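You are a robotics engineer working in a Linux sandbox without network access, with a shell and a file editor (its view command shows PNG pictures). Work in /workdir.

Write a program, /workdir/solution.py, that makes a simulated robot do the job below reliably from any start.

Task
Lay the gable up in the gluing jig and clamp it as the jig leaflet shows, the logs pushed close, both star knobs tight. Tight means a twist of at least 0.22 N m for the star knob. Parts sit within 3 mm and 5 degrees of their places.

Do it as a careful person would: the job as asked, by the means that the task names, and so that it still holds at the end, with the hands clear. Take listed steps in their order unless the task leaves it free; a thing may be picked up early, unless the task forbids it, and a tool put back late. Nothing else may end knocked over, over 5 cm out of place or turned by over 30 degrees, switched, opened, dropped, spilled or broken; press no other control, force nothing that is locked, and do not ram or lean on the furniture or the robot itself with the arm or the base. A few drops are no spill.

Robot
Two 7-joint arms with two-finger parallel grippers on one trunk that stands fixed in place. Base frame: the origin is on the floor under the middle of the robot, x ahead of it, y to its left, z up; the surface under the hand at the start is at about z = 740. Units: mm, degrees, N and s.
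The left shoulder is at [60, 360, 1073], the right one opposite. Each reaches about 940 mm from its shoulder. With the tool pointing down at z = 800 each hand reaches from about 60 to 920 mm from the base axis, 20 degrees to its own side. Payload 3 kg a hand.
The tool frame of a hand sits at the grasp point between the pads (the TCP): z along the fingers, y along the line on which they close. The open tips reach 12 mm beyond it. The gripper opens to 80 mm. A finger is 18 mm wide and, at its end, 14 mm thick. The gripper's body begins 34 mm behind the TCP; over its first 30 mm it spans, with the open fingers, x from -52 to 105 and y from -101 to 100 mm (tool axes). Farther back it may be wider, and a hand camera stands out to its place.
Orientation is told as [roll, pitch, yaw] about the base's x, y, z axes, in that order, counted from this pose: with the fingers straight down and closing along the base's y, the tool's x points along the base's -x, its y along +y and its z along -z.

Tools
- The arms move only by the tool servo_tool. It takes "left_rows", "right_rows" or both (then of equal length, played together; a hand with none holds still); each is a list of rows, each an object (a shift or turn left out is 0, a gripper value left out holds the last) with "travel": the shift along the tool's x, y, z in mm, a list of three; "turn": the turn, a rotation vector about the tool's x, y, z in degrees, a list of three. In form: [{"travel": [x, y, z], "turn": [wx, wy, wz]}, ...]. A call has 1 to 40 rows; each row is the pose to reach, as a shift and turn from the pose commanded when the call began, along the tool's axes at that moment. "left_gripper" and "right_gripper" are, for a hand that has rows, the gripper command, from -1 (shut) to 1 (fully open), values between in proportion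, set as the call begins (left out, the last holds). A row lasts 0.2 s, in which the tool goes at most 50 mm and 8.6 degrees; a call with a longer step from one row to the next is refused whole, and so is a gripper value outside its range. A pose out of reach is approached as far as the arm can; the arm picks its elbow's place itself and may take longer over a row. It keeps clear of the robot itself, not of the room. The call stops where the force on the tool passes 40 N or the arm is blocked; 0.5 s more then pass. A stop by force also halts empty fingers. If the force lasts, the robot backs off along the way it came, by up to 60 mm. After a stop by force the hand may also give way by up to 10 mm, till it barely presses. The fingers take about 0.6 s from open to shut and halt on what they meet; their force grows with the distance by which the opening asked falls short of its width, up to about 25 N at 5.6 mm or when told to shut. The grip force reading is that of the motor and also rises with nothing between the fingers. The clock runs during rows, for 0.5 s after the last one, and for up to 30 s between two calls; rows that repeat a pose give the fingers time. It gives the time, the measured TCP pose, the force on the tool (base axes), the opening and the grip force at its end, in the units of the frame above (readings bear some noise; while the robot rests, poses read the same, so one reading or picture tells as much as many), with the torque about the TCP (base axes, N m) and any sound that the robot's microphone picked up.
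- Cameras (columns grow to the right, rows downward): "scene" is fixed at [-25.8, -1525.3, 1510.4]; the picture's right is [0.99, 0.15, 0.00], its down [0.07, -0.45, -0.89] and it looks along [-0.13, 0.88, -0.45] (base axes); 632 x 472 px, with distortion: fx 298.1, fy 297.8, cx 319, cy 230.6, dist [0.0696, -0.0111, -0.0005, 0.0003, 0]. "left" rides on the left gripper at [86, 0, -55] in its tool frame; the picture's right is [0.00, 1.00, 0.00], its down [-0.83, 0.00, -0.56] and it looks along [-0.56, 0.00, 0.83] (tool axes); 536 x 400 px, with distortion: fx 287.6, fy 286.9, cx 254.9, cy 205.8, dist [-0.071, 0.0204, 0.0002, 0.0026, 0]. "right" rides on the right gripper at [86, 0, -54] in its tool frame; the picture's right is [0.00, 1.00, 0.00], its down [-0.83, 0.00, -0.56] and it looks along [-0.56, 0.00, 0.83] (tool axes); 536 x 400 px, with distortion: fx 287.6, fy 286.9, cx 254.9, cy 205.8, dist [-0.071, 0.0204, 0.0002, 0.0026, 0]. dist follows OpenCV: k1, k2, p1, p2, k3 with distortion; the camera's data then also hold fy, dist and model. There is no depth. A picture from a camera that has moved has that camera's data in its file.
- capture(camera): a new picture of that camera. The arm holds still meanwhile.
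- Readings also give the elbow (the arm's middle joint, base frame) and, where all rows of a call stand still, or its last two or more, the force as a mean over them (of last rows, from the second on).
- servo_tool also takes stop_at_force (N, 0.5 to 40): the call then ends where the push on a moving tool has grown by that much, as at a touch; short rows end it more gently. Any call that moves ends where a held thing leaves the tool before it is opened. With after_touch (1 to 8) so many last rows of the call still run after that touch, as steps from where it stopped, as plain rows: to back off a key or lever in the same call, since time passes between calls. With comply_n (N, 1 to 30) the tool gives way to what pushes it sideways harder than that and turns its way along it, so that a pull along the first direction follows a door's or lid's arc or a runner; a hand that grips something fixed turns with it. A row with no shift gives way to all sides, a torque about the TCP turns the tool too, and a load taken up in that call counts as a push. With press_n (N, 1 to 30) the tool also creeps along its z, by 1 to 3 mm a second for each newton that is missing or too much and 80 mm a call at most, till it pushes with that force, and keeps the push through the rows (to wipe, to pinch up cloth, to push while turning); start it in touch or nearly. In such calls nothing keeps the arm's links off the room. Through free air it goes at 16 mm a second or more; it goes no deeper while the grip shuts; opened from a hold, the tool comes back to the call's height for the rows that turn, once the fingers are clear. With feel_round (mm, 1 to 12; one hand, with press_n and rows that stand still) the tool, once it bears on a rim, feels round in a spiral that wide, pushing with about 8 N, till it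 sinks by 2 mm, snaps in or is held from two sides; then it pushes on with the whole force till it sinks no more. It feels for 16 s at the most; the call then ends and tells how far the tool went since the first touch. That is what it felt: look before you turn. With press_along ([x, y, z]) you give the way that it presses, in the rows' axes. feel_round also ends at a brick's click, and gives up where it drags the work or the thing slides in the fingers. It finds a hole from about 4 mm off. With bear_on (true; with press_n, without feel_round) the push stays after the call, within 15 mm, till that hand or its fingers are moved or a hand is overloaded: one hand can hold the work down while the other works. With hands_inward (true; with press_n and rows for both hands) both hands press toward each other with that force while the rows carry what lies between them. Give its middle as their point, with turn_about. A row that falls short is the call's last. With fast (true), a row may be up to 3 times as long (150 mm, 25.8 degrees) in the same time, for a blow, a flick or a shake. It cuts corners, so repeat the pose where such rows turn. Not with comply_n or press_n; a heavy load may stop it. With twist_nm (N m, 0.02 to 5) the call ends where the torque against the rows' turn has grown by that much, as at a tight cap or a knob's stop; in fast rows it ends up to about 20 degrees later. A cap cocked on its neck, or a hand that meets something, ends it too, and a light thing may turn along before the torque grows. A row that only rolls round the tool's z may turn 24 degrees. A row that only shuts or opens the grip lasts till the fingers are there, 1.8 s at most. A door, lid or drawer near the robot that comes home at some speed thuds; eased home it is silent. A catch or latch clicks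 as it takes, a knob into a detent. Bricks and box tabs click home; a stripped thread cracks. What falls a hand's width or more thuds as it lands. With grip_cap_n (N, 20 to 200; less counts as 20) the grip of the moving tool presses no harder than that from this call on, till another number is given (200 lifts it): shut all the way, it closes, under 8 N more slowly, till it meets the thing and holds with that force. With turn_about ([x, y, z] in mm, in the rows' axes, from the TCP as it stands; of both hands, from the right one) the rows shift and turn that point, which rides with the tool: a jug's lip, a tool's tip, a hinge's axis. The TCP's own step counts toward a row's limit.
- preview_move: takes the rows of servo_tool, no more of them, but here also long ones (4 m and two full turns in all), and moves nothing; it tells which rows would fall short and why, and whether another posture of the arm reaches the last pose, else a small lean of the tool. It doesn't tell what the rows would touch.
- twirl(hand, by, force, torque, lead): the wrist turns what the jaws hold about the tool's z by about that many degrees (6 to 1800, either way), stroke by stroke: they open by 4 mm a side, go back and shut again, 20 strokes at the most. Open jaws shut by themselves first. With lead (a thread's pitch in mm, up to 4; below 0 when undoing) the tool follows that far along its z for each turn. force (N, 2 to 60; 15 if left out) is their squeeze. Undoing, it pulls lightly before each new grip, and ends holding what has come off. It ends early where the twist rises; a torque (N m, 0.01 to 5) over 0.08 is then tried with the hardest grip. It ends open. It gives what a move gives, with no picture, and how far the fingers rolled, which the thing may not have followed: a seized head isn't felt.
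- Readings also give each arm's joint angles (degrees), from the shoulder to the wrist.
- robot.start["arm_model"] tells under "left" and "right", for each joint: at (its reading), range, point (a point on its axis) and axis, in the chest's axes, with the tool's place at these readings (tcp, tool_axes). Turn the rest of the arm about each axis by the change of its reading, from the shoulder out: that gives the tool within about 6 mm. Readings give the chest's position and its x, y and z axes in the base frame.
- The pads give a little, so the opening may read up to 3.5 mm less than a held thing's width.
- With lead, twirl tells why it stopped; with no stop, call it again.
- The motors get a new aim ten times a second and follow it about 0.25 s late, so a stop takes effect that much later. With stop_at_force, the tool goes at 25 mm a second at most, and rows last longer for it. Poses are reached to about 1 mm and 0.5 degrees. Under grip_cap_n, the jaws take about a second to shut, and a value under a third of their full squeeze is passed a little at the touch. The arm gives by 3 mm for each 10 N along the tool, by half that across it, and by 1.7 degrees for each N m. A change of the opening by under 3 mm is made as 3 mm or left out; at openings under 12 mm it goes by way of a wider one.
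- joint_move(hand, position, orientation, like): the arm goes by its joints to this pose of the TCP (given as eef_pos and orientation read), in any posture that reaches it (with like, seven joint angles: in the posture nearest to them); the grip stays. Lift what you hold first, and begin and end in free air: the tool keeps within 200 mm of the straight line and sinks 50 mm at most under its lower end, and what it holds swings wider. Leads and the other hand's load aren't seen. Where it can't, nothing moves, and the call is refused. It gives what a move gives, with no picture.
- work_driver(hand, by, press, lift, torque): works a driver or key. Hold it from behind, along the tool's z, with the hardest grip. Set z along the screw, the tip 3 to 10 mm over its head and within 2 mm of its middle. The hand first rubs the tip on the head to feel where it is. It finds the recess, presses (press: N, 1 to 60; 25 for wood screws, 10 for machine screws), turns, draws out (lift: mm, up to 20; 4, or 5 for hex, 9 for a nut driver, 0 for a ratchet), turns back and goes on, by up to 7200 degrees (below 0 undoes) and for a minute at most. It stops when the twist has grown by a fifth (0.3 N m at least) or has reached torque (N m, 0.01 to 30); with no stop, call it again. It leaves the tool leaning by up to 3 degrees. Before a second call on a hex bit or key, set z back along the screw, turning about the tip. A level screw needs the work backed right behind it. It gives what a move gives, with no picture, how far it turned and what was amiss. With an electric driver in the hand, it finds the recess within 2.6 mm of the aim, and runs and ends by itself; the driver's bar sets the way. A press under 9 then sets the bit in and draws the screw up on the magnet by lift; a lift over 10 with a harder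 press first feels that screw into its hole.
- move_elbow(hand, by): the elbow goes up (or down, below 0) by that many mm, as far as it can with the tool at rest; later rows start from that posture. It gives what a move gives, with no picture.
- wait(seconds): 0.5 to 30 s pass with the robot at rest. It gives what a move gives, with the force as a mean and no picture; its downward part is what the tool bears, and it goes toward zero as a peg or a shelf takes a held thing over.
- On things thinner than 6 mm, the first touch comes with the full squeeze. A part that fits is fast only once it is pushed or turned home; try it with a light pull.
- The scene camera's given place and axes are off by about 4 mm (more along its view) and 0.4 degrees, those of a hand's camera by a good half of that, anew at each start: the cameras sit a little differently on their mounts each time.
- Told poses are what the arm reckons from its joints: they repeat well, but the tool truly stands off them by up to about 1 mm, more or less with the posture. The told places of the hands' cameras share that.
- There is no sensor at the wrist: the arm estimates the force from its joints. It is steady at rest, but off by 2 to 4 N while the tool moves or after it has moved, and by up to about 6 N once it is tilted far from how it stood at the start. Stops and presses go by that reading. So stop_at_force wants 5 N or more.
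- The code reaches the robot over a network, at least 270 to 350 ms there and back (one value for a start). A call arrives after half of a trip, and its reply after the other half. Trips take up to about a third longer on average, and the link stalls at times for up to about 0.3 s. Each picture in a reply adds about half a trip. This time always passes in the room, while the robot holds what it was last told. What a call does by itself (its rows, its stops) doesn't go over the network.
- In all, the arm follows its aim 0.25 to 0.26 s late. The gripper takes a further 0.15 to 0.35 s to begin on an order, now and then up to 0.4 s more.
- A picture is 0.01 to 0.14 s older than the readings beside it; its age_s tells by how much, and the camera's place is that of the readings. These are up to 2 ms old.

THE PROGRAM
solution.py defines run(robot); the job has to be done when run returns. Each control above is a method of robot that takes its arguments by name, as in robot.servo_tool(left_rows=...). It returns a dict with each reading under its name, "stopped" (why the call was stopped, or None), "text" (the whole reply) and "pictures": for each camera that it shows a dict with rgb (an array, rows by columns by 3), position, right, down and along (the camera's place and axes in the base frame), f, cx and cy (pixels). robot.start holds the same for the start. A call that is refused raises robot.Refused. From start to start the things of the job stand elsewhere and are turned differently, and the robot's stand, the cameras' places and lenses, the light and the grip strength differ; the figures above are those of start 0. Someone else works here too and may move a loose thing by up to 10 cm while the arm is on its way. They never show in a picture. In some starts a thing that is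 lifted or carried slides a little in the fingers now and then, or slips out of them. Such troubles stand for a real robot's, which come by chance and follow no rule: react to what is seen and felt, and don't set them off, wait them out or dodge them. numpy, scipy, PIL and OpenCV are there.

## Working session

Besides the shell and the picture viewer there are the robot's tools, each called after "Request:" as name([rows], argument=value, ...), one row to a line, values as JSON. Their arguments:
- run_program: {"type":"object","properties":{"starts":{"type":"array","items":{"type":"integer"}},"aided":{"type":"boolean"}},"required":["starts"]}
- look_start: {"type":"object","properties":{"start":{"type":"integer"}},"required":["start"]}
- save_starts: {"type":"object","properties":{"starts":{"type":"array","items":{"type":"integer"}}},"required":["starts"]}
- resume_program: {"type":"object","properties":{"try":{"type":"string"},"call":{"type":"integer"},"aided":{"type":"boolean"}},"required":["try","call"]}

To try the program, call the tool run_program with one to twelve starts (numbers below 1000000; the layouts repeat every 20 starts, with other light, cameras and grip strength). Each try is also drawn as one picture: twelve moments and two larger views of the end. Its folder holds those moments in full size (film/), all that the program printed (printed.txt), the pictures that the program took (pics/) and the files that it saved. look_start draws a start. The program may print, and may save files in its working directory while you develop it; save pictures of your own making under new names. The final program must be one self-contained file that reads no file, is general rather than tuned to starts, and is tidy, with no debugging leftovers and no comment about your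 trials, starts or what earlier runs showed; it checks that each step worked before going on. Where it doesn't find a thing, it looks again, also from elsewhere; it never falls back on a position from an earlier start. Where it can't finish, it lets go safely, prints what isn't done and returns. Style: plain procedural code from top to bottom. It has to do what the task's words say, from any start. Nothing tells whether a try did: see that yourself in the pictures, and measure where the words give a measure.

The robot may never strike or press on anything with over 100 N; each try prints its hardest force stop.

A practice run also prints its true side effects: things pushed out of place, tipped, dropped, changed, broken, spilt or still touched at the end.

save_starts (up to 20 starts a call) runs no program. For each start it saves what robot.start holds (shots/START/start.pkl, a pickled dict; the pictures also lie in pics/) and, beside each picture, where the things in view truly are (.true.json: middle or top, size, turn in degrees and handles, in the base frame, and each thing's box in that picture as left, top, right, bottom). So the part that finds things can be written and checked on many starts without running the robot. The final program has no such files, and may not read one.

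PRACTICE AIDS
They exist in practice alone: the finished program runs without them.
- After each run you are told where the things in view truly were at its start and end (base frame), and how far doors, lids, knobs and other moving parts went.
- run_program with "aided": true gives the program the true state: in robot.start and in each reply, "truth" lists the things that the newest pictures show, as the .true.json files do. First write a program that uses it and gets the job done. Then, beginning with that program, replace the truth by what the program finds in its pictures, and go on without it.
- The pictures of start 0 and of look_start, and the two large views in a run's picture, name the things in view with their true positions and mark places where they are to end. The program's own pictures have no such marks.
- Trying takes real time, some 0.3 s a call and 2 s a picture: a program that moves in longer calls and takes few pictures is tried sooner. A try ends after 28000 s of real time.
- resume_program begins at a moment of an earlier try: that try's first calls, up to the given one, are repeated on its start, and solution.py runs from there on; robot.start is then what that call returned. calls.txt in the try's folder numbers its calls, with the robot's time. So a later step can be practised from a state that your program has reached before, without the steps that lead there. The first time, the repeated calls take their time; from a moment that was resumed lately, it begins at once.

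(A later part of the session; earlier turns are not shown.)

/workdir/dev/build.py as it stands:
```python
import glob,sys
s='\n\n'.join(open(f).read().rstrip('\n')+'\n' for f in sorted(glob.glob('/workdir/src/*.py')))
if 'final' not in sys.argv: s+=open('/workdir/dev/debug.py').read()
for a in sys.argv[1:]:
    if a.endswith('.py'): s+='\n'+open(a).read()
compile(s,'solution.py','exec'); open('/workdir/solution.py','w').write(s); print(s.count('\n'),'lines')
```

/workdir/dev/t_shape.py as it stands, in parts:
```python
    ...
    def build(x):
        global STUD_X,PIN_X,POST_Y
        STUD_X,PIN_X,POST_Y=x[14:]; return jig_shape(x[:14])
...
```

Request:
run_program(starts=[100,104,105,109,111,116], aided=true)

```text
start 100: the program ran to its end; ended at 885 s after 270 calls; force stops 0; side effects: none; picture: runs/009_start100/film.png
truly, at the start (base frame, mm): eaves mitered log middle [625.0, 321.0, 756.0], turned -90.0 degrees; lower mitered log middle [462.0, 302.0, 756.0], turned -70.0 degrees; upper mitered log middle [690.0, 313.0, 756.0], turned -90.0 degrees; peak mitered log middle [560.0, 403.0, 756.0], turned -118.0 degrees; heel spacer middle [523.0, -412.0, 756.0], turned -54.0 degrees; clamping bar middle [439.0, -377.0, 751.0], turned 92.0 degrees; thick washer middle [610.0, -201.0, 758.0], turned -88.0 degrees; heel spacer middle [436.0, -265.0, 753.0], turned 2.0 degrees; clamping bar middle [530.0, -264.0, 755.0], turned 91.0 degrees; thick washer middle [613.0, -271.0, 758.0], turned -88.0 degrees; star knob middle [758.0, -268.0, 753.0], turned 166.0 degrees; star knob middle [673.0, -415.0, 759.0], turned 39.0 degrees; gable stock board middle [600.0, 325.0, 744.0], turned -90.0 degrees; gluing jig middle [620.0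, 20.0, 771.0], turned -90.0 degrees; clamp board middle [594.0, -292.0, 751.0], turned -88.0 degrees
truly, at the end (base frame, mm): eaves mitered log middle [560.0, 20.0, 768.0], turned -90.0 degrees; lower mitered log middle [579.0, 20.0, 768.0], turned -90.0 degrees; upper mitered log middle [599.0, 20.0, 768.0], turned -90.0 degrees; peak mitered log middle [619.0, 20.0, 768.0], turned -90.0 degrees; clamping bar middle [627.0, -15.0, 781.0], turned 0.0 degrees; thick washer middle [654.0, 55.0, 789.0], turned -73.0 degrees; heel spacer middle [696.0, -15.0, 768.0], turned -15.0 degrees; clamping bar middle [627.0, 54.0, 781.0], turned 0.0 degrees; thick washer middle [654.0, -15.0, 789.0], turned -73.0 degrees; star knob middle [654.0, -15.0, 801.0], turned 120.0 degrees; gable stock board middle [600.0, 325.0, 744.0], turned -90.0 degrees; clamp board middle [594.0, -292.0, 751.0], turned -88.0 degrees
The gable is laid up and clamped.

start 104: the program ran to its end; ended at 949 s after 269 calls; force stops 0; side effects: none; picture: runs/009_start104/film.png
truly, at the start (base frame, mm): eaves mitered log middle [625.0, 421.0, 756.0], turned -90.0 degrees; lower mitered log middle [433.0, 364.0, 752.0], turned 100.0 degrees; upper mitered log middle [690.0, 413.0, 756.0], turned -90.0 degrees; peak mitered log middle [531.0, 474.0, 756.0], turned 86.0 degrees; heel spacer middle [641.0, -260.0, 756.0], turned 81.0 degrees; clamping bar middle [454.0, -238.0, 753.0], turned -71.0 degrees; thick washer middle [634.0, -96.0, 758.0], turned -90.0 degrees; heel spacer middle [702.0, -313.0, 756.0], turned -154.0 degrees; clamping bar middle [571.0, -247.0, 755.0], turned -96.0 degrees; thick washer middle [634.0, -166.0, 758.0], turned -90.0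 degrees; star knob middle [754.0, -179.0, 759.0], turned -97.0 degrees; star knob middle [712.0, -112.0, 759.0], turned 144.0 degrees; gable stock board middle [600.0, 425.0, 744.0], turned -90.0 degrees; gluing jig middle [620.0, 120.0, 771.0], turned -90.0 degrees; clamp board middle [614.0, -187.0, 751.0], turned -90.0 degrees
truly, at the end (base frame, mm): eaves mitered log middle [556.0, 119.0, 768.0], turned -90.0 degrees; lower mitered log middle [576.0, 120.0, 768.0], turned -90.0 degrees; upper mitered log middle [595.0, 120.0, 768.0], turned -90.0 degrees; peak mitered log middle [615.0, 120.0, 768.0], turned -90.0 degrees; heel spacer middle [692.0, 155.0, 768.0], turned 121.0 degrees; clamping bar middle [624.0, 155.0, 781.0], turned 0.0 degrees; thick washer middle [649.0, 155.0, 789.0], turned -60.0 degrees; heel spacer middle [692.0, 86.0, 768.0], turned -133.0 degrees; clamping bar middle [624.0, 85.0, 781.0], turned 0.0 degrees; star knob middle [650.0, 85.0, 801.0], turned -104.0 degrees; star knob middle [650.0, 155.0, 801.0], turned 137.0 degrees; gable stock board middle [600.0, 425.0, 744.0], turned -90.0 degrees
The gable is laid up and clamped.

start 105: the program ran to its end; ended at 1940 s after 849 calls; force stops 0; side effects: none; picture: runs/009_start105/film.png
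truly, at the start (base frame, mm): eaves mitered log middle [475.0, 371.0, 756.0], turned -90.0 degrees; lower mitered log middle [314.0, 327.0, 756.0], turned 131.0 degrees; upper mitered log middle [553.0, 314.0, 756.0], turned 90.0 degrees; peak mitered log middle [322.0, 456.0, 756.0], turned -178.0 degrees; heel spacer middle [519.0, -266.0, 756.0], turned -52.0 degrees; thick washer middle [470.0, -145.0, 758.0], turned -90.0 degrees; clamping bar middle [400.0, -215.0, 755.0], turned -90.0 degrees; thick washer middle [470.0, -215.0, 758.0], turned -90.0 degrees; star knob middle [592.0, -283.0, 759.0], turned -70.0 degrees; star knob middle [516.0, -348.0, 759.0], turned 1.0 degrees; gluing jig middle [470.0, 70.0, 771.0], turned -90.0 degrees; clamp board middle [450.0, -235.0, 751.0], turned -90.0 degrees; jig leaflet middle [724.0, 128.0, 873.0], turned -92.0 degrees; gable stock board middle [450.0, 375.0, 744.0], turned -90.0 degrees; bed leaflet middle [739.0, -350.0, 873.0], turned -90.0 degrees; doll blanket middle [744.0, 525.0, 761.0], its own corners [[713.0, 525.0, 741.0], [721.0, 426.0, 742.0], [759.0, 457.0, 753.0], [848.0, 642.0, 750.0]], 29% lying open
truly, at the end (base frame, mm): eaves mitered log middle [410.0, 70.0, 768.0], turned -90.0 degrees; lower mitered log middle [430.0, 70.0, 768.0], turned -90.0 degrees; upper mitered log middle [449.0, 70.0, 768.0], turned -90.0 degrees; peak mitered log middle [469.0, 70.0, 768.0], turned -90.0 degrees; heel spacer middle [546.0, 105.0, 768.0], turned -31.0 degrees; clamping bar middle [304.0, -157.0, 755.0], turned 117.0 degrees; thick washer middle [470.0, -145.0, 758.0], turned -90.0 degrees; heel spacer middle [290.0, -288.0, 752.0], turned 99.0 degrees; clamping bar middle [400.0, -215.0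, 755.0], turned -90.0 degrees; thick washer middle [470.0, -215.0, 758.0], turned -90.0 degrees; star knob middle [592.0, -283.0, 759.0], turned -70.0 degrees; star knob middle [516.0, -348.0, 759.0], turned 1.0 degrees; gable stock board middle [450.0, 375.0, 744.0], turned -90.0 degrees; clamp board middle [450.0, -235.0, 751.0], turned -90.0 degrees; bed leaflet middle [739.0, -350.0, 873.0], turned -90.0 degrees
Trying again: the jaws did not close on the peak log
Trying again: the jig is no longer where it was
Trying again: the lower log slipped out of the fingers
Trying again: the jaws did not close on the lower log
Trying again: the jaws did not close on the spacer
Trying again: the jaws did not close on the spacer
Trying again: the jaws did not close on the spacer
Trying again: the jaws did not close on the spacer
Trying again: the jaws did not close on the spacer
Trying again: the jaws did not close on the spacer
Trying again: the jaws did not close on the spacer
Trying again: the jaws did not close on the spacer
Trying again: the jaws did not close on the spacer
Trying again: the jaws did not close on the spacer
Trying again: the jaws did not close on the spacer
Trying again: the jaws did not close on the spacer
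Trying again: the jaws did not close on the spacer
Trying again: the spacer is no longer where it was
Trying again: the spacer is no longer where it was
Trying again: the spacer is no longer where it was
Trying again: the spacer is no longer where it was
Trying again: the spacer is no longer where it was
Trying again: row 1 steps farther than a row can; nothing moved
Trying again: row 1 steps farther than a row can; nothing moved
Trying again: row 1 steps farther than a row can; nothing moved
Trying again: row 1 steps farther than a row can; nothing moved
Trying again: row 1 steps farther than a row can; nothing moved
Trying again: the jaws did not close on the spacer
Trying again: the jaws did not close on the spacer
Trying again: row 1 steps farther than a row can; nothing moved
Trying again: the jaws did not close on the spacer
Trying again: row 1 steps farther than a row can; nothing moved
Trying again: the jaws did not close on the spacer
Trying again: row 1 steps farther than a row can; nothing moved
Trying again: row 1 steps farther than a row can; nothing moved
Not done: spacer, bar, bar, washer, washer, knob, knob

start 109: the program ran to its end; ended at 879 s after 247 calls; force stops 0; side effects: none; picture: runs/009_start109/film.png
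truly, at the start (base frame, mm): eaves mitered log middle [625.0, 371.0, 756.0], turned -90.0 degrees; lower mitered log middle [484.0, 417.0, 756.0], turned -61.0 degrees; upper mitered log middle [690.0, 363.0, 756.0], turned -90.0 degrees; peak mitered log middle [560.0, 379.0, 756.0], turned -90.0 degrees; heel spacer middle [722.0, -287.0, 756.0], turned -45.0 degrees; clamping bar middle [480.0, -214.0, 755.0], turned -94.0 degrees; thick washer middle [615.0, -153.0, 758.0], turned -94.0 degrees; heel spacer middle [518.0, -381.0, 756.0], turned 20.0 degrees; clamping bar middle [532.0, -198.0, 755.0], turned -104.0 degrees; thick washer middle [610.0, -223.0, 758.0], turned -94.0 degrees; star knob middle [603.0, -368.0, 759.0], turned 168.0 degrees; star knob middle [682.0, -382.0, 759.0], turned -128.0 degrees; clamp board middle [589.0, -241.0, 751.0], turned -94.0 degrees; gable stock board middle [600.0, 375.0, 744.0], turned -90.0 degrees; bed leaflet middle [889.0, -350.0, 873.0], turned -90.0 degrees; gluing jig middle [620.0, 70.0, 771.0], turned -90.0 degrees
truly, at the end (base frame, mm): eaves mitered log middle [559.0, 71.0, 768.0], turned -90.0 degrees; lower mitered log middle [578.0, 70.0, 768.0], turned -90.0 degrees; upper mitered log middle [598.0, 70.0, 768.0], turned -90.0 degrees; peak mitered log middle [617.0, 70.0, 768.0], turned -90.0 degrees; heel spacer middle [695.0, 35.0, 768.0], turned -29.0 degrees; clamping bar middle [626.0, 34.0, 781.0], turned 0.0 degrees; thick washer middle [652.0, 34.0, 789.0], turned -78.0 degrees; heel spacer middle [695.0, 105.0, 768.0], turned 45.0 degrees; clamping bar middle [627.0, 105.0, 781.0], turned 0.0 degrees; star knob middle [653.0, 35.0, 801.0], turned 164.0 degrees; star knob middle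 [653.0, 105.0, 801.0], turned -123.0 degrees; gable stock board middle [600.0, 375.0, 744.0], turned -90.0 degrees; clamp board middle [588.0, -241.0, 751.0], turned -94.0 degrees
The gable is laid up and clamped.

start 111: the program ran to its end; ended at 872 s after 259 calls; force stops 0; side effects: none; picture: runs/009_start111/film.png
truly, at the start (base frame, mm): eaves mitered log middle [575.0, 271.0, 756.0], turned -90.0 degrees; lower mitered log middle [446.0, 381.0, 756.0], turned -70.0 degrees; upper mitered log middle [640.0, 263.0, 756.0], turned -90.0 degrees; peak mitered log middle [401.0, 199.0, 756.0], turned 166.0 degrees; heel spacer middle [625.0, -436.0, 756.0], turned -58.0 degrees; clamping bar middle [383.0, -329.0, 746.0], turned 93.0 degrees; thick washer middle [570.0, -245.0, 758.0], turned -90.0 degrees; heel spacer middle [545.0, -477.0, 756.0], turned 149.0 degrees; clamping bar middle [500.0, -315.0, 755.0], turned -90.0 degrees; thick washer middle [570.0, -315.0, 758.0], turned -90.0 degrees; star knob middle [643.0, -372.0, 759.0], turned -177.0 degrees; star knob middle [447.0, -340.0, 759.0], turned -99.0 degrees; gable stock board middle [550.0, 275.0, 744.0], turned -90.0 degrees; gluing jig middle [570.0, -30.0, 771.0], turned -90.0 degrees; clamp board middle [550.0, -335.0, 751.0], turned -90.0 degrees; jig leaflet middle [818.0, 14.0, 873.0], turned -89.0 degrees
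truly, at the end (base frame, mm): eaves mitered log middle [508.0, -31.0, 768.0], turned -90.0 degrees; lower mitered log middle [528.0, -30.0, 768.0], turned -90.0 degrees; upper mitered log middle [547.0, -31.0, 768.0], turned -90.0 degrees; peak mitered log middle [567.0, -31.0, 768.0], turned -90.0 degrees; clamping bar middle [576.0, -66.0, 781.0], turned 1.0 degrees; thick washer middle [602.0, -66.0, 789.0], turned -73.0 degrees; heel spacer middle [644.0, -65.0, 768.0], turned -165.0 degrees; clamping bar middle [576.0, 5.0, 781.0], turned 0.0 degrees; star knob middle [602.0, -66.0, 801.0], turned -118.0 degrees; clamp board middle [550.0, -335.0, 751.0], turned -90.0 degrees; gable stock board middle [550.0, 275.0, 744.0], turned -90.0 degrees
The gable is laid up and clamped.

start 116: the program ran to its end; ended at 3096 s after 1542 calls; force stops 2, the hardest at 40 N; side effects: none; picture: runs/009_start116/film.png
truly, at the start (base frame, mm): eaves mitered log middle [625.0, 271.0, 756.0], turned -90.0 degrees; lower mitered log middle [495.0, 287.0, 756.0], turned -90.0 degrees; upper mitered log middle [690.0, 263.0, 756.0], turned -90.0 degrees; peak mitered log middle [417.0, 277.0, 750.0], turned -108.0 degrees; heel spacer middle [640.0, -401.0, 756.0], turned 98.0 degrees; clamping bar middle [486.0, -281.0, 755.0], turned 92.0 degrees; thick washer middle [626.0, -253.0, 758.0], turned -92.0 degrees; heel spacer middle [689.0, -473.0, 756.0], turned -118.0 degrees; clamping bar middle [552.0, -439.0, 755.0], turned 107.0 degrees; thick washer middle [623.0, -323.0, 758.0], turned -92.0 degrees; star knob middle [691.0, -269.0, 759.0], turned -116.0 degrees; star knob middle [742.0, -413.0, 759.0], turned 40.0 degrees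; clamp board middle [603.0, -343.0, 751.0], turned -92.0 degrees; gable stock board middle [600.0, 275.0, 744.0], turned -90.0 degrees; gluing jig middle [620.0, -30.0, 771.0], turned -90.0 degrees; jig leaflet middle [885.0, 20.0, 873.0], turned -90.0 degrees
truly, at the end (base frame, mm): eaves mitered log middle [625.0, 271.0, 756.0], turned -90.0 degrees; lower mitered log middle [495.0, 287.0, 756.0], turned -90.0 degrees; upper mitered log middle [690.0, 263.0, 756.0], turned -90.0 degrees; peak mitered log middle [502.0, -31.0, 747.0], turned 89.0 degrees; heel spacer middle [640.0, -401.0, 756.0], turned 98.0 degrees; clamping bar middle [500.0, -279.0, 755.0], turned 96.0 degrees; thick washer middle [627.0, -253.0, 758.0], turned -92.0 degrees; heel spacer middle [689.0, -473.0, 756.0], turned -118.0 degrees; clamping bar middle [552.0, -439.0, 755.0], turned 107.0 degrees; thick washer middle [624.0, -323.0, 758.0], turned -92.0 degrees; star knob middle [691.0, -269.0, 759.0], turned -116.0 degrees; star knob middle [743.0, -413.0, 759.0], turned 40.0 degrees; clamp board middle [603.0, -343.0, 751.0], turned -92.0 degrees; gable stock board middle [600.0, 275.0, 744.0], turned -90.0 degrees
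Trying again: the peak log is no longer where it was
Trying again: the peak log is no longer where it was
Trying again: the peak log is no longer where it was
Trying again: the peak log is no longer where it was
Trying again: the fingers met something beside the peak log
Trying again: the peak log is no longer where it was
Trying again: the jaws did not close on the peak log
Trying again: the fingers met something beside the peak log
Trying again: the peak log is no longer where it was
Trying again: the peak log is no longer where it was
Trying again: the jaws did not close on the peak log
Trying again: the fingers met something beside the peak log
Trying again: the peak log is no longer where it was
Trying again: the peak log is no longer where it was
Trying again: the fingers met something beside the peak log
Trying again: the jaws did not close on the peak log
Trying again: the jaws did not close on the peak log
Trying again: the jaws did not close on the peak log
Trying again: the peak log is no longer where it was
Trying again: the fingers met something beside the peak log
Trying again: the peak log was not found
Trying again: the peak log slipped out of the fingers
Trying again: the peak log cannot be reached
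Trying again: the peak log cannot be reached
Trying again: the peak log cannot be reached
Trying again: the peak log cannot be reached
Trying again: the peak log cannot be reached
Trying again: the peak log cannot be reached
Trying again: the peak log cannot be reached
Not done: peak log, upper log, lower log, eaves log, spacer, spacer, bar, bar, washer, washer, knob, knob
```

```bash
cd /workdir
cut -c1-230 runs/009_start105/trace.txt | grep -v "  loose\|fit jig\|  jig" | head -120
```

```text
   4 #3 jig [467.7, 68.3, 761.0, 0.0, 0.0, -0.4]
  20 #11 cal right [469.3, 69.9, 761.1, -0.0, 0.2, -0.1] [1.3, 1.8, -3.4, -0.2, 0.2, -0.2]
  43 #20 cal left [470.0, 70.8, 762.1, -0.1, 0.2, 0.0] [-1.4, 0.9, 1.2, -0.0, -0.0, -0.2]
  72 #30      fit peak log 1 0.82 moved [-0.7, 0.5, -0.1]
  72 #30 grasp peak log left [321.7, 456.7, 765.3, 0.2, -0.2, -178.2] open 33.5 cost 3.17 
  78 #34 MISHAP in take the jaws did not close on the peak log
 108 #44      fit peak log 1 0.79 moved [-0.3, 0.3, 0.2]
 108 #44 grasp peak log left [336.2, 457.4, 765.5, 0.2, -0.1, -178.3] open 33.5 cost 3.74 
 118 #48 TOOK peak log [-14.8, 0.0, 7.8, -180.0, -0.3, -180.0] w 18.7
 121 #50      fit peak log 1 0.62 moved [-0.3, 0.6, -0.0]
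 121 #50 held [-15.1, -0.6, 7.9, -179.9, -0.1, -179.7] world [323.3, 458.0, 823.5, 0.3, -0.3, -178.7] [([324.0, 457.0, 822.0], -179.0, 0)]
 121 #50 MISHAP in follow_jig the jig is no longer where it was
 177 #63 ASIDE [('peak log', [319.0, 69.3, 748.1, -0.1, 0.0, -90.0], np.float64(0.7))]
 181 #65 jig [470.1, 70.9, 761.6, 0.0, 0.0, 0.0]
 284 #117      fit peak log 1 0.77 moved [0.1, -0.3, 0.1]
 284 #117 grasp peak log left [318.9, 69.2, 756.3, 0.4, -0.1, -90.0] open 33.5 cost 2.09 
 292 #121 TOOK peak log [0.3, 0.0, 8.1, -180.0, -0.0, -180.0] w 18.7
 294 #123      fit peak log 1 0.69 moved [-0.3, -1.1, -0.1]
 294 #123 held [-0.8, -0.3, 8.3, 180.0, 0.5, 180.0] world [446.4, 70.3, 835.9, 0.2, -0.3, -90.0] [([446.0, 71.0, 835.0], -90.0, 0)]
 318 #134      fit peak log 1 0.69 moved [-0.2, 0.2, 0.0]
 318 #134 CHECK peak log [-0.2, 0.2, 0.0] 0.02 0.69
 323 #136      fit upper log 1 0.8 moved [0.1, 0.4, -0.4]
 323 #136 grasp upper log left [552.9, 314.8, 765.8, -0.3, -0.1, 89.7] open 33.5 cost 1.47 
 331 #140 TOOK upper log [0.2, 0.0, 8.2, -180.0, 0.1, -180.0] w 18.7
 338 #142      fit upper log 1 0.75 moved [0.1, -0.2, -3.3]
 338 #142 held [-0.1, 0.0, 11.5, -179.9, 0.7, -179.9] world [426.7, 70.2, 832.9, 0.2, -0.4, -90.0] [([426.0, 70.0, 832.0], -90.0, 0)]
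 361 #153      fit upper log 1 0.57 moved [0.1, -0.2, -0.0]
 361 #153 CHECK upper log [0.1, -0.2, -0.0] -0.13 0.57
 365 #155      fit lower log 1 0.82 moved [0.2, -0.4, -0.7]
 365 #155 grasp lower log left [320.6, 319.6, 765.6, -0.0, -0.1, -49.1] open 33.5 cost 5.1 
 372 #159    stop servo_tool [320.4, 319.9, 790.9] F [1.2, -1.5, -1.5] w 0.0 stopped in row 4 (left hand): the held thing left the tool; the commanded pose is now the measured one []
 373 #159 MISHAP in take the lower log slipped out of the fingers
 402 #172      fit lower log 1 0.75 moved [-1.4, 0.1, -0.9]
 402 #172 grasp lower log right [321.1, 320.0, 765.1, -0.1, -0.1, -45.0] open 33.5 cost 4.7 
 408 #176 MISHAP in take the jaws did not close on the lower log
 441 #190      fit lower log 1 0.66 moved [-0.7, 0.3, -1.2]
 441 #190 grasp lower log right [342.3, 299.1, 765.8, 0.0, 0.1, -45.1] open 33.5 cost 5.13 
 449 #194 TOOK lower log [40.2, 0.0, 8.0, 180.0, -0.1, 0.0] w 18.7
 455 #196      fit lower log 1 0.4 moved [-0.0, 1.3, -1.7]
 455 #196 held [38.8, 0.0, 9.7, 180.0, 0.1, -0.2] world [406.4, 71.8, 834.9, -0.2, 0.1, -90.1] [([407.0, 71.0, 835.0], -90.0, 0)]
 478 #207      fit lower log 1 0.7 moved [0.0, -0.5, -0.1]
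 478 #207 CHECK lower log [0.0, -0.5, -0.1] -0.22 0.7
 487 #210      fit eaves log 1 0.94 moved [0.2, 0.0, -0.4]
 487 #210 grasp eaves log left [474.8, 401.6, 765.7, 0.4, -0.1, -90.0] open 33.5 cost 1.49 
 495 #214 TOOK eaves log [-29.9, 0.0, 7.9, 180.0, 0.0, 180.0] w 18.7
 499 #216      fit eaves log 1 0.66 moved [-0.1, -0.6, -1.2]
 499 #216 held [-30.5, -0.1, 9.2, -180.0, 0.0, -180.0] world [386.6, 69.2, 835.4, -0.1, 0.2, -90.0] [([386.0, 69.0, 835.0], -90.0, 1)]
 521 #227      fit eaves log 1 0.6 moved [-0.5, 0.3, 0.0]
 521 #227 CHECK eaves log [-0.5, 0.3, 0.0] 0.1 0.6
 554 #238      fit spacer 1 0.83 moved [-0.0, 0.0, 0.3]
 554 #238 grasp spacer right [518.3, -266.3, 764.8, 0.0, -0.1, 15.6] open 40.1 cost 1.13 
 562 #242 TOOK spacer [0.7, 0.0, 7.6, 180.0, -0.1, -165.2] w 25.1
 565 #244      fit spacer 1 0.77 moved [-1.0, -0.9, 0.8]
 565 #244 held [2.1, 0.0, 6.7, 179.7, -1.1, -165.2] world [545.6, 105.6, 837.9, -0.1, 1.0, 30.0] [([547.0, 106.0, 837.0], -23.0, 0)]
 568 #246    stop servo_tool [546.9, 106.1, 797.6] F [-0.5, 0.3, 1.5] w 24.6 stopped in row 7 (right hand): the force on the tool changed by as much as was asked; the commanded pose now l []
 570 #247    stop servo_tool [546.1, 104.7, 775.6] F [-1.3, 2.2, 3.0] w 24.6 stopped in row 3 (right hand): it sank and bears again, or is held from two sides; the commanded pose is now t []
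 577 #249      fit spacer 1 0.36 moved [0.5, 0.7, 0.3]
 577 #249      fit spacer 18 0.37 moved [-5.2, -4.9, 0.4]
 577 #249 held [0.5, 0.2, 7.0, 179.6, -1.7, -165.2] world [546.1, 105.0, 768.7, -0.0, 0.2, 30.1] [([546.0, 105.0, 768.0], -31.0, 1)]
 577 #249 thread True [546.5, 105.1, 775.7, 0.0, -1.5, 44.9] [547.0, 106.3, 774.9, 0.0, -1.1, 44.6]
 583 #253      fit spacer 1 0.76 moved [1.0, 0.2, 0.0]
 583 #253 CHECK spacer [1.0, 0.2, 0.0] -0.0 0.76
 591 #257 closer spacer [289.8, -288.0, 753.0, 18.1, 19.2, -135.9] 0.79 [([290.0, -288.0, 752.0], 99.0, 27)]
 591 #257 grasp spacer right [286.3, -288.0, 760.2, -5.7, -25.6, 12.3] open 40.1 cost 1.97 
 597 #259      fit spacer 1 0.95 moved [-0.6, -0.2, -0.0]
 597 #259 grasp spacer right [286.2, -288.0, 759.9, -6.1, -25.7, 12.9] open 40.1 cost 1.97 
 604 #263 MISHAP in take the jaws did not close on the spacer
 632 #275 closer spacer [289.5, -287.8, 753.3, 18.2, 18.7, -135.0] 0.79 [([290.0, -288.0, 752.0], 99.0, 27)]
 632 #275 grasp spacer right [286.0, -287.7, 760.5, 1.1, -25.8, -3.2] open 40.1 cost 2.02 
 635 #277      fit spacer 1 0.88 moved [-0.2, 0.1, 0.1]
 635 #277 grasp spacer right [285.9, -287.7, 760.3, 2.0, -26.7, -5.2] open 40.1 cost 2.06 
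 642 #281 MISHAP in take the jaws did not close on the spacer
 670 #293 closer spacer [289.8, -287.9, 753.1, 17.9, 20.2, -138.0] 0.75 [([290.0, -288.0, 752.0], 99.0, 27)]
 670 #293 grasp spacer right [286.2, -287.8, 761.4, 9.8, -25.0, -23.4] open 40.1 cost 2.13 
 673 #295      fit spacer 1 0.84 moved [-0.7, 0.6, 0.7]
 673 #295 grasp spacer right [286.1, -287.7, 760.0, -1.8, 27.2, 173.6] open 40.1 cost 2.6 
 684 #299 MISHAP in take the jaws did not close on the spacer
 717 #313 closer spacer [289.5, -287.8, 753.2, -1.6, 26.4, 176.3] 0.77 [([290.0, -288.0, 752.0], 99.0, 27)]
 717 #313 grasp spacer right [285.9, -287.8, 760.9, 8.8, -25.0, -20.3] open 40.1 cost 2.11 
 721 #315      fit spacer 1 0.86 moved [-0.2, 0.0, 0.2]
 721 #315 grasp spacer right [285.8, -287.8, 760.9, 8.8, -25.5, -20.8] open 40.1 cost 2.12 
 728 #319 MISHAP in take the jaws did not close on the spacer
 754 #331 closer spacer [289.5, -287.8, 753.1, -26.1, 2.8, 94.8] 0.76 [([290.0, -288.0, 752.0], 99.0, 27)]
 754 #331 grasp spacer right [286.0, -287.7, 760.3, 3.2, 26.0, 186.2] open 40.1 cost 2.62 
 761 #333      fit spacer 1 0.83 moved [0.1, -0.2, 0.4]
 761 #333 grasp spacer right [286.0, -287.8, 760.3, 2.7, 25.8, 185.8] open 40.1 cost 2.61 
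 768 #337 MISHAP in take the jaws did not close on the spacer
 804 #351 closer spacer [289.6, -287.8, 752.7, 18.2, 19.3, -135.9] 0.78 [([290.0, -288.0, 752.0], 99.0, 27)]
 804 #351 grasp spacer right [286.1, -287.7, 760.9, -8.8, 24.9, 159.0] open 40.1 cost 2.52 
 809 #353      fit spacer 1 0.83 moved [-0.3, -0.0, 1.1]
 809 #353 grasp spacer right [285.9, -287.7, 761.2, -9.3, 24.8, 158.0] open 40.1 cost 2.51 
 816 #357 MISHAP in take the jaws did not close on the spacer
 847 #369 closer spacer [289.6, -287.8, 752.9, 17.7, 19.7, -137.0] 0.77 [([290.0, -288.0, 752.0], 99.0, 27)]
 847 #369 grasp spacer right [287.5, -287.1, 761.4, -11.2, -11.8, 24.8] open 40.1 cost 3.24 
 851 #371      fit spacer 1 0.95 moved [-0.7, 0.3, 1.1]
 851 #371 grasp spacer right [287.5, -287.0, 761.5, -11.2, -11.9, 24.5] open 40.1 cost 3.24 
 858 #375 MISHAP in take the jaws did not close on the spacer
 887 #389 closer spacer [289.5, -288.0, 753.4, 18.5, 19.8, -135.9] 0.74 [([290.0, -288.0, 752.0], 99.0, 27)]
 887 #389 grasp spacer right [287.4, -287.6, 761.8, -5.3, -14.3, 10.9] open 40.1 cost 3.2 
 890 #391      fit spacer 1 0.97 moved [-0.6, 0.0, 0.3]
 890 #391 grasp spacer right [287.3, -287.6, 761.9, -5.1, -14.7, 9.2] open 40.1 cost 3.22 
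 897 #395 MISHAP in take the jaws did not close on the spacer
 927 #409 closer spacer [289.6, -287.7, 752.8, 18.0, 19.4, -136.1] 0.79 [([290.0, -288.0, 752.0], 99.0, 27)]
 927 #409 grasp spacer right [287.6, -287.8, 761.2, 1.7, -14.2, -4.3] open 40.1 cost 3.24 
 930 #411      fit spacer 1 0.95 moved [-0.3, -0.3, 0.4]
 930 #411 grasp spacer right [287.5, -287.9, 761.0, 2.0, -14.5, -5.6] open 40.1 cost 3.25 
 937 #415 MISHAP in take the jaws did not close on the spacer
 968 #429 closer spacer [289.7, -287.7, 753.0, -2.0, 26.7, 175.1] 0.77 [([290.0, -288.0, 752.0], 99.0, 27)]
 968 #429 grasp spacer right [287.6, -288.3, 760.7, 8.7, -13.3, -19.5] open 40.1 cost 3.34 
 971 #431      fit spacer 1 0.87 moved [-0.7, -0.1, 0.5]
 971 #431 grasp spacer right [287.5, -288.3, 760.7, 8.8, -13.1, -20.4] open 40.1 cost 3.34 
 978 #435 MISHAP in take the jaws did not close on the spacer
1010 #449 closer spacer [289.5, -287.8, 753.0, -1.9, 26.1, 174.9] 0.79 [([290.0, -288.0, 752.0], 99.0, 27)]
1010 #449 grasp spacer right [287.4, -288.3, 760.8, -8.4, 12.8, 160.3] open 40.1 cost 3.74 
1015 #451      fit spacer 1 0.84 moved [-0.1, -0.1, 1.0]
1015 #451 grasp spacer right [285.9, -287.7, 762.4, -11.8, -23.6, 27.0] open 40.1 cost 2.82 
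1022 #455 MISHAP in take the jaws did not close on the spacer
1056 #469 closer spacer [289.5, -287.7, 753.1, -1.0, 26.4, 177.1] 0.77 [([290.0, -288.0, 752.0], 99.0, 27)]
1056 #469 grasp spacer right [287.4, -288.1, 760.8, -7.7, 13.3, 162.2] open 40.1 cost 3.75 
1061 #471      fit spacer 1 0.84 moved [-0.0, -0.1, 0.4]
```

```bash
cd /workdir && cut -c1-230 runs/009_start116/trace.txt | grep -v "  loose [belu]\|fit jig\|  jig" | head -50; ls -la runs/009_start116 | head -20
```

```text
   6 #3 jig [620.3, -27.8, 761.0, 0.0, 0.0, 0.2]
  21 #11 cal right [620.5, -30.0, 760.4, 0.0, -0.0, 0.1] [-0.9, -0.6, 3.2, -0.0, -0.1, 0.2]
  44 #20 cal left [620.3, -29.8, 761.8, -0.0, 0.0, -0.1] [-1.5, -1.5, -1.7, -0.3, -0.1, 0.1]
  59 #28   loose peak log [417.6, 277.4, 750.3, 90.7, 0.1, 71.7] 0.71
  71 #32 closer peak log [417.5, 277.5, 750.3, 88.4, -0.1, 71.8] 0.56 [([417.0, 277.0, 750.0], -108.0, 90)]
  71 #32 grasp peak log left [412.6, 263.3, 758.3, -1.6, -0.1, 71.8] open 28.0 cost 16.24 
  76 #34      fit peak log 1 0.8 moved [-0.2, -0.3, 1.4]
  76 #34 grasp peak log left [412.5, 263.3, 758.4, -1.2, 0.0, 71.6] open 28.0 cost 16.22 
  84 #38 TOOK peak log [-14.9, 0.0, 8.1, -90.0, -0.1, 180.0] w 14.0
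  98 #44    stop servo_tool [491.0, -27.5, 773.4] F [1.0, -0.6, -0.2] w 64.0 stopped in row 10 (left hand): the force on the tool changed by as much as was asked; the commanded pose now l []
 109 #49 ASIDE [('upper log', [689.8, 263.0, 757.9, 0.2, 0.0, -90.1], np.float64(0.72))]
 150 #74   loose peak log [490.1, -306.2, 763.7, 83.5, -3.5, 93.0] 0.34
 159 #78 MISHAP in look_closer the peak log is no longer where it was
 191 #95   loose peak log [489.3, -267.8, 762.7, 84.4, 8.3, 90.5] 0.38
 202 #100 MISHAP in look_closer the peak log is no longer where it was
 235 #117   loose peak log [489.3, -267.8, 762.3, 85.0, 6.7, 90.7] 0.38
 245 #122 MISHAP in look_closer the peak log is no longer where it was
 279 #139   loose peak log [489.2, -267.9, 762.6, 85.4, 7.8, 90.5] 0.39
 289 #144 MISHAP in look_closer the peak log is no longer where it was
 338 #170   loose peak log [490.4, -305.8, 762.2, 83.0, -6.7, 93.2] 0.4
 347 #174 closer peak log [490.7, -305.7, 759.5, 68.7, -11.1, 96.1] 0.3 [([470.0, -28.0, 750.0], 90.0, 90)]
 347 #174 grasp peak log right [489.9, -307.3, 767.3, -7.3, -11.1, 96.1] open 28.0 cost 17.13 
 353 #176      fit peak log 1 0.52 moved [0.6, -1.4, 0.2]
 353 #176 grasp peak log right [490.5, -306.5, 765.7, -7.4, -2.8, 92.9] open 28.0 cost 18.16 
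 355 #178    stop servo_tool [489.6, -306.6, 775.3] F [-1.9, 0.2, 1.9] w 28.0 stopped in row 9 (right hand): the force on the tool changed by as much as was asked; the commanded pose now l []
 358 #178 MISHAP in take the fingers met something beside the peak log
 394 #197   loose peak log [487.2, -268.3, 762.2, 85.2, 7.7, 90.5] 0.4
 406 #202 MISHAP in look_closer the peak log is no longer where it was
 439 #219   loose peak log [486.9, -267.9, 762.6, 84.9, 9.2, 90.4] 0.4
 450 #224 closer peak log [486.0, -268.1, 763.3, 69.9, 4.0, 90.1] 0.37 [([470.0, -28.0, 750.0], 90.0, 90)]
 450 #224 grasp peak log right [483.3, -267.6, 771.3, -20.1, 4.0, 90.1] open 28.0 cost 16.01 
 456 #226      fit peak log 1 0.5 moved [0.2, -0.1, -3.1]
 456 #226 grasp peak log right [484.2, -268.1, 768.7, -14.7, 0.9, 91.4] open 28.0 cost 16.54 
 462 #229 MISHAP in take the jaws did not close on the peak log
 501 #248   loose peak log [491.0, -267.8, 762.3, 84.4, 8.4, 89.8] 0.4
 512 #253 closer peak log [490.0, -268.1, 762.2, 71.3, 4.2, 90.1] 0.23 [([470.0, -28.0, 750.0], 90.0, 90)]
 512 #253 grasp peak log right [487.5, -267.6, 770.8, 18.7, -4.2, -89.9] open 28.0 cost 16.31 
 519 #255      fit peak log 1 0.49 moved [1.6, 1.9, -3.0]
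 519 #255 grasp peak log right [490.4, -266.1, 767.1, 9.0, -0.6, -88.9] open 28.0 cost 17.31 
 521 #257    stop servo_tool [489.3, -266.3, 775.5] F [-1.6, 1.1, 1.3] w 28.0 stopped in row 9 (right hand): the force on the tool changed by as much as was asked; the commanded pose now l []
 524 #257 MISHAP in take the fingers met something beside the peak log
 562 #276   loose peak log [489.2, -267.9, 762.8, 84.1, 10.1, 89.5] 0.4
 573 #281 MISHAP in look_closer the peak log is no longer where it was
 624 #307   loose peak log [489.9, -314.5, 764.0, 84.4, -5.8, 92.4] 0.41
 632 #311 MISHAP in look_closer the peak log is no longer where it was
 683 #337   loose peak log [483.7, -305.3, 757.8, 87.5, -0.9, 91.4] 0.35
 691 #341 closer peak log [481.4, -304.2, 760.7, -97.2, -5.1, 92.5] 0.35 [([470.0, -28.0, 750.0], 90.0, 90)]
 691 #341 grasp peak log right [480.4, -304.9, 768.6, -7.2, -5.1, 92.5] open 28.0 cost 15.59 
 698 #343      fit peak log 1 0.37 moved [1.8, 0.6, 1.2]
 698 #343 grasp peak log right [483.4, -307.4, 762.1, -0.3, 2.0, -88.2] open 28.0 cost 16.12 
total 411868
drwxr-xr-x  4 agent agent      4096 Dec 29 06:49 .
drwxr-xr-x 22 agent agent      4096 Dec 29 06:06 ..
-rw-r--r--  1 agent agent 420219577 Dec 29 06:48 calls.pkl
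-rw-r--r--  1 agent agent     34991 Jan  1  1970 calls.txt
drwxr-xr-x  2 agent agent      4096 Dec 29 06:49 film
-rw-r--r--  1 agent agent   1294684 Jan  1  1970 film.png
drwxr-xr-x  2 agent agent     40960 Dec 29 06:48 pics
-rw-r--r--  1 agent agent      1611 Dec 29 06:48 printed.txt
-rw-r--r--  1 agent agent     58785 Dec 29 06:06 solution.py
-rw-r--r--  1 agent agent     65301 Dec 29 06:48 trace.txt
```

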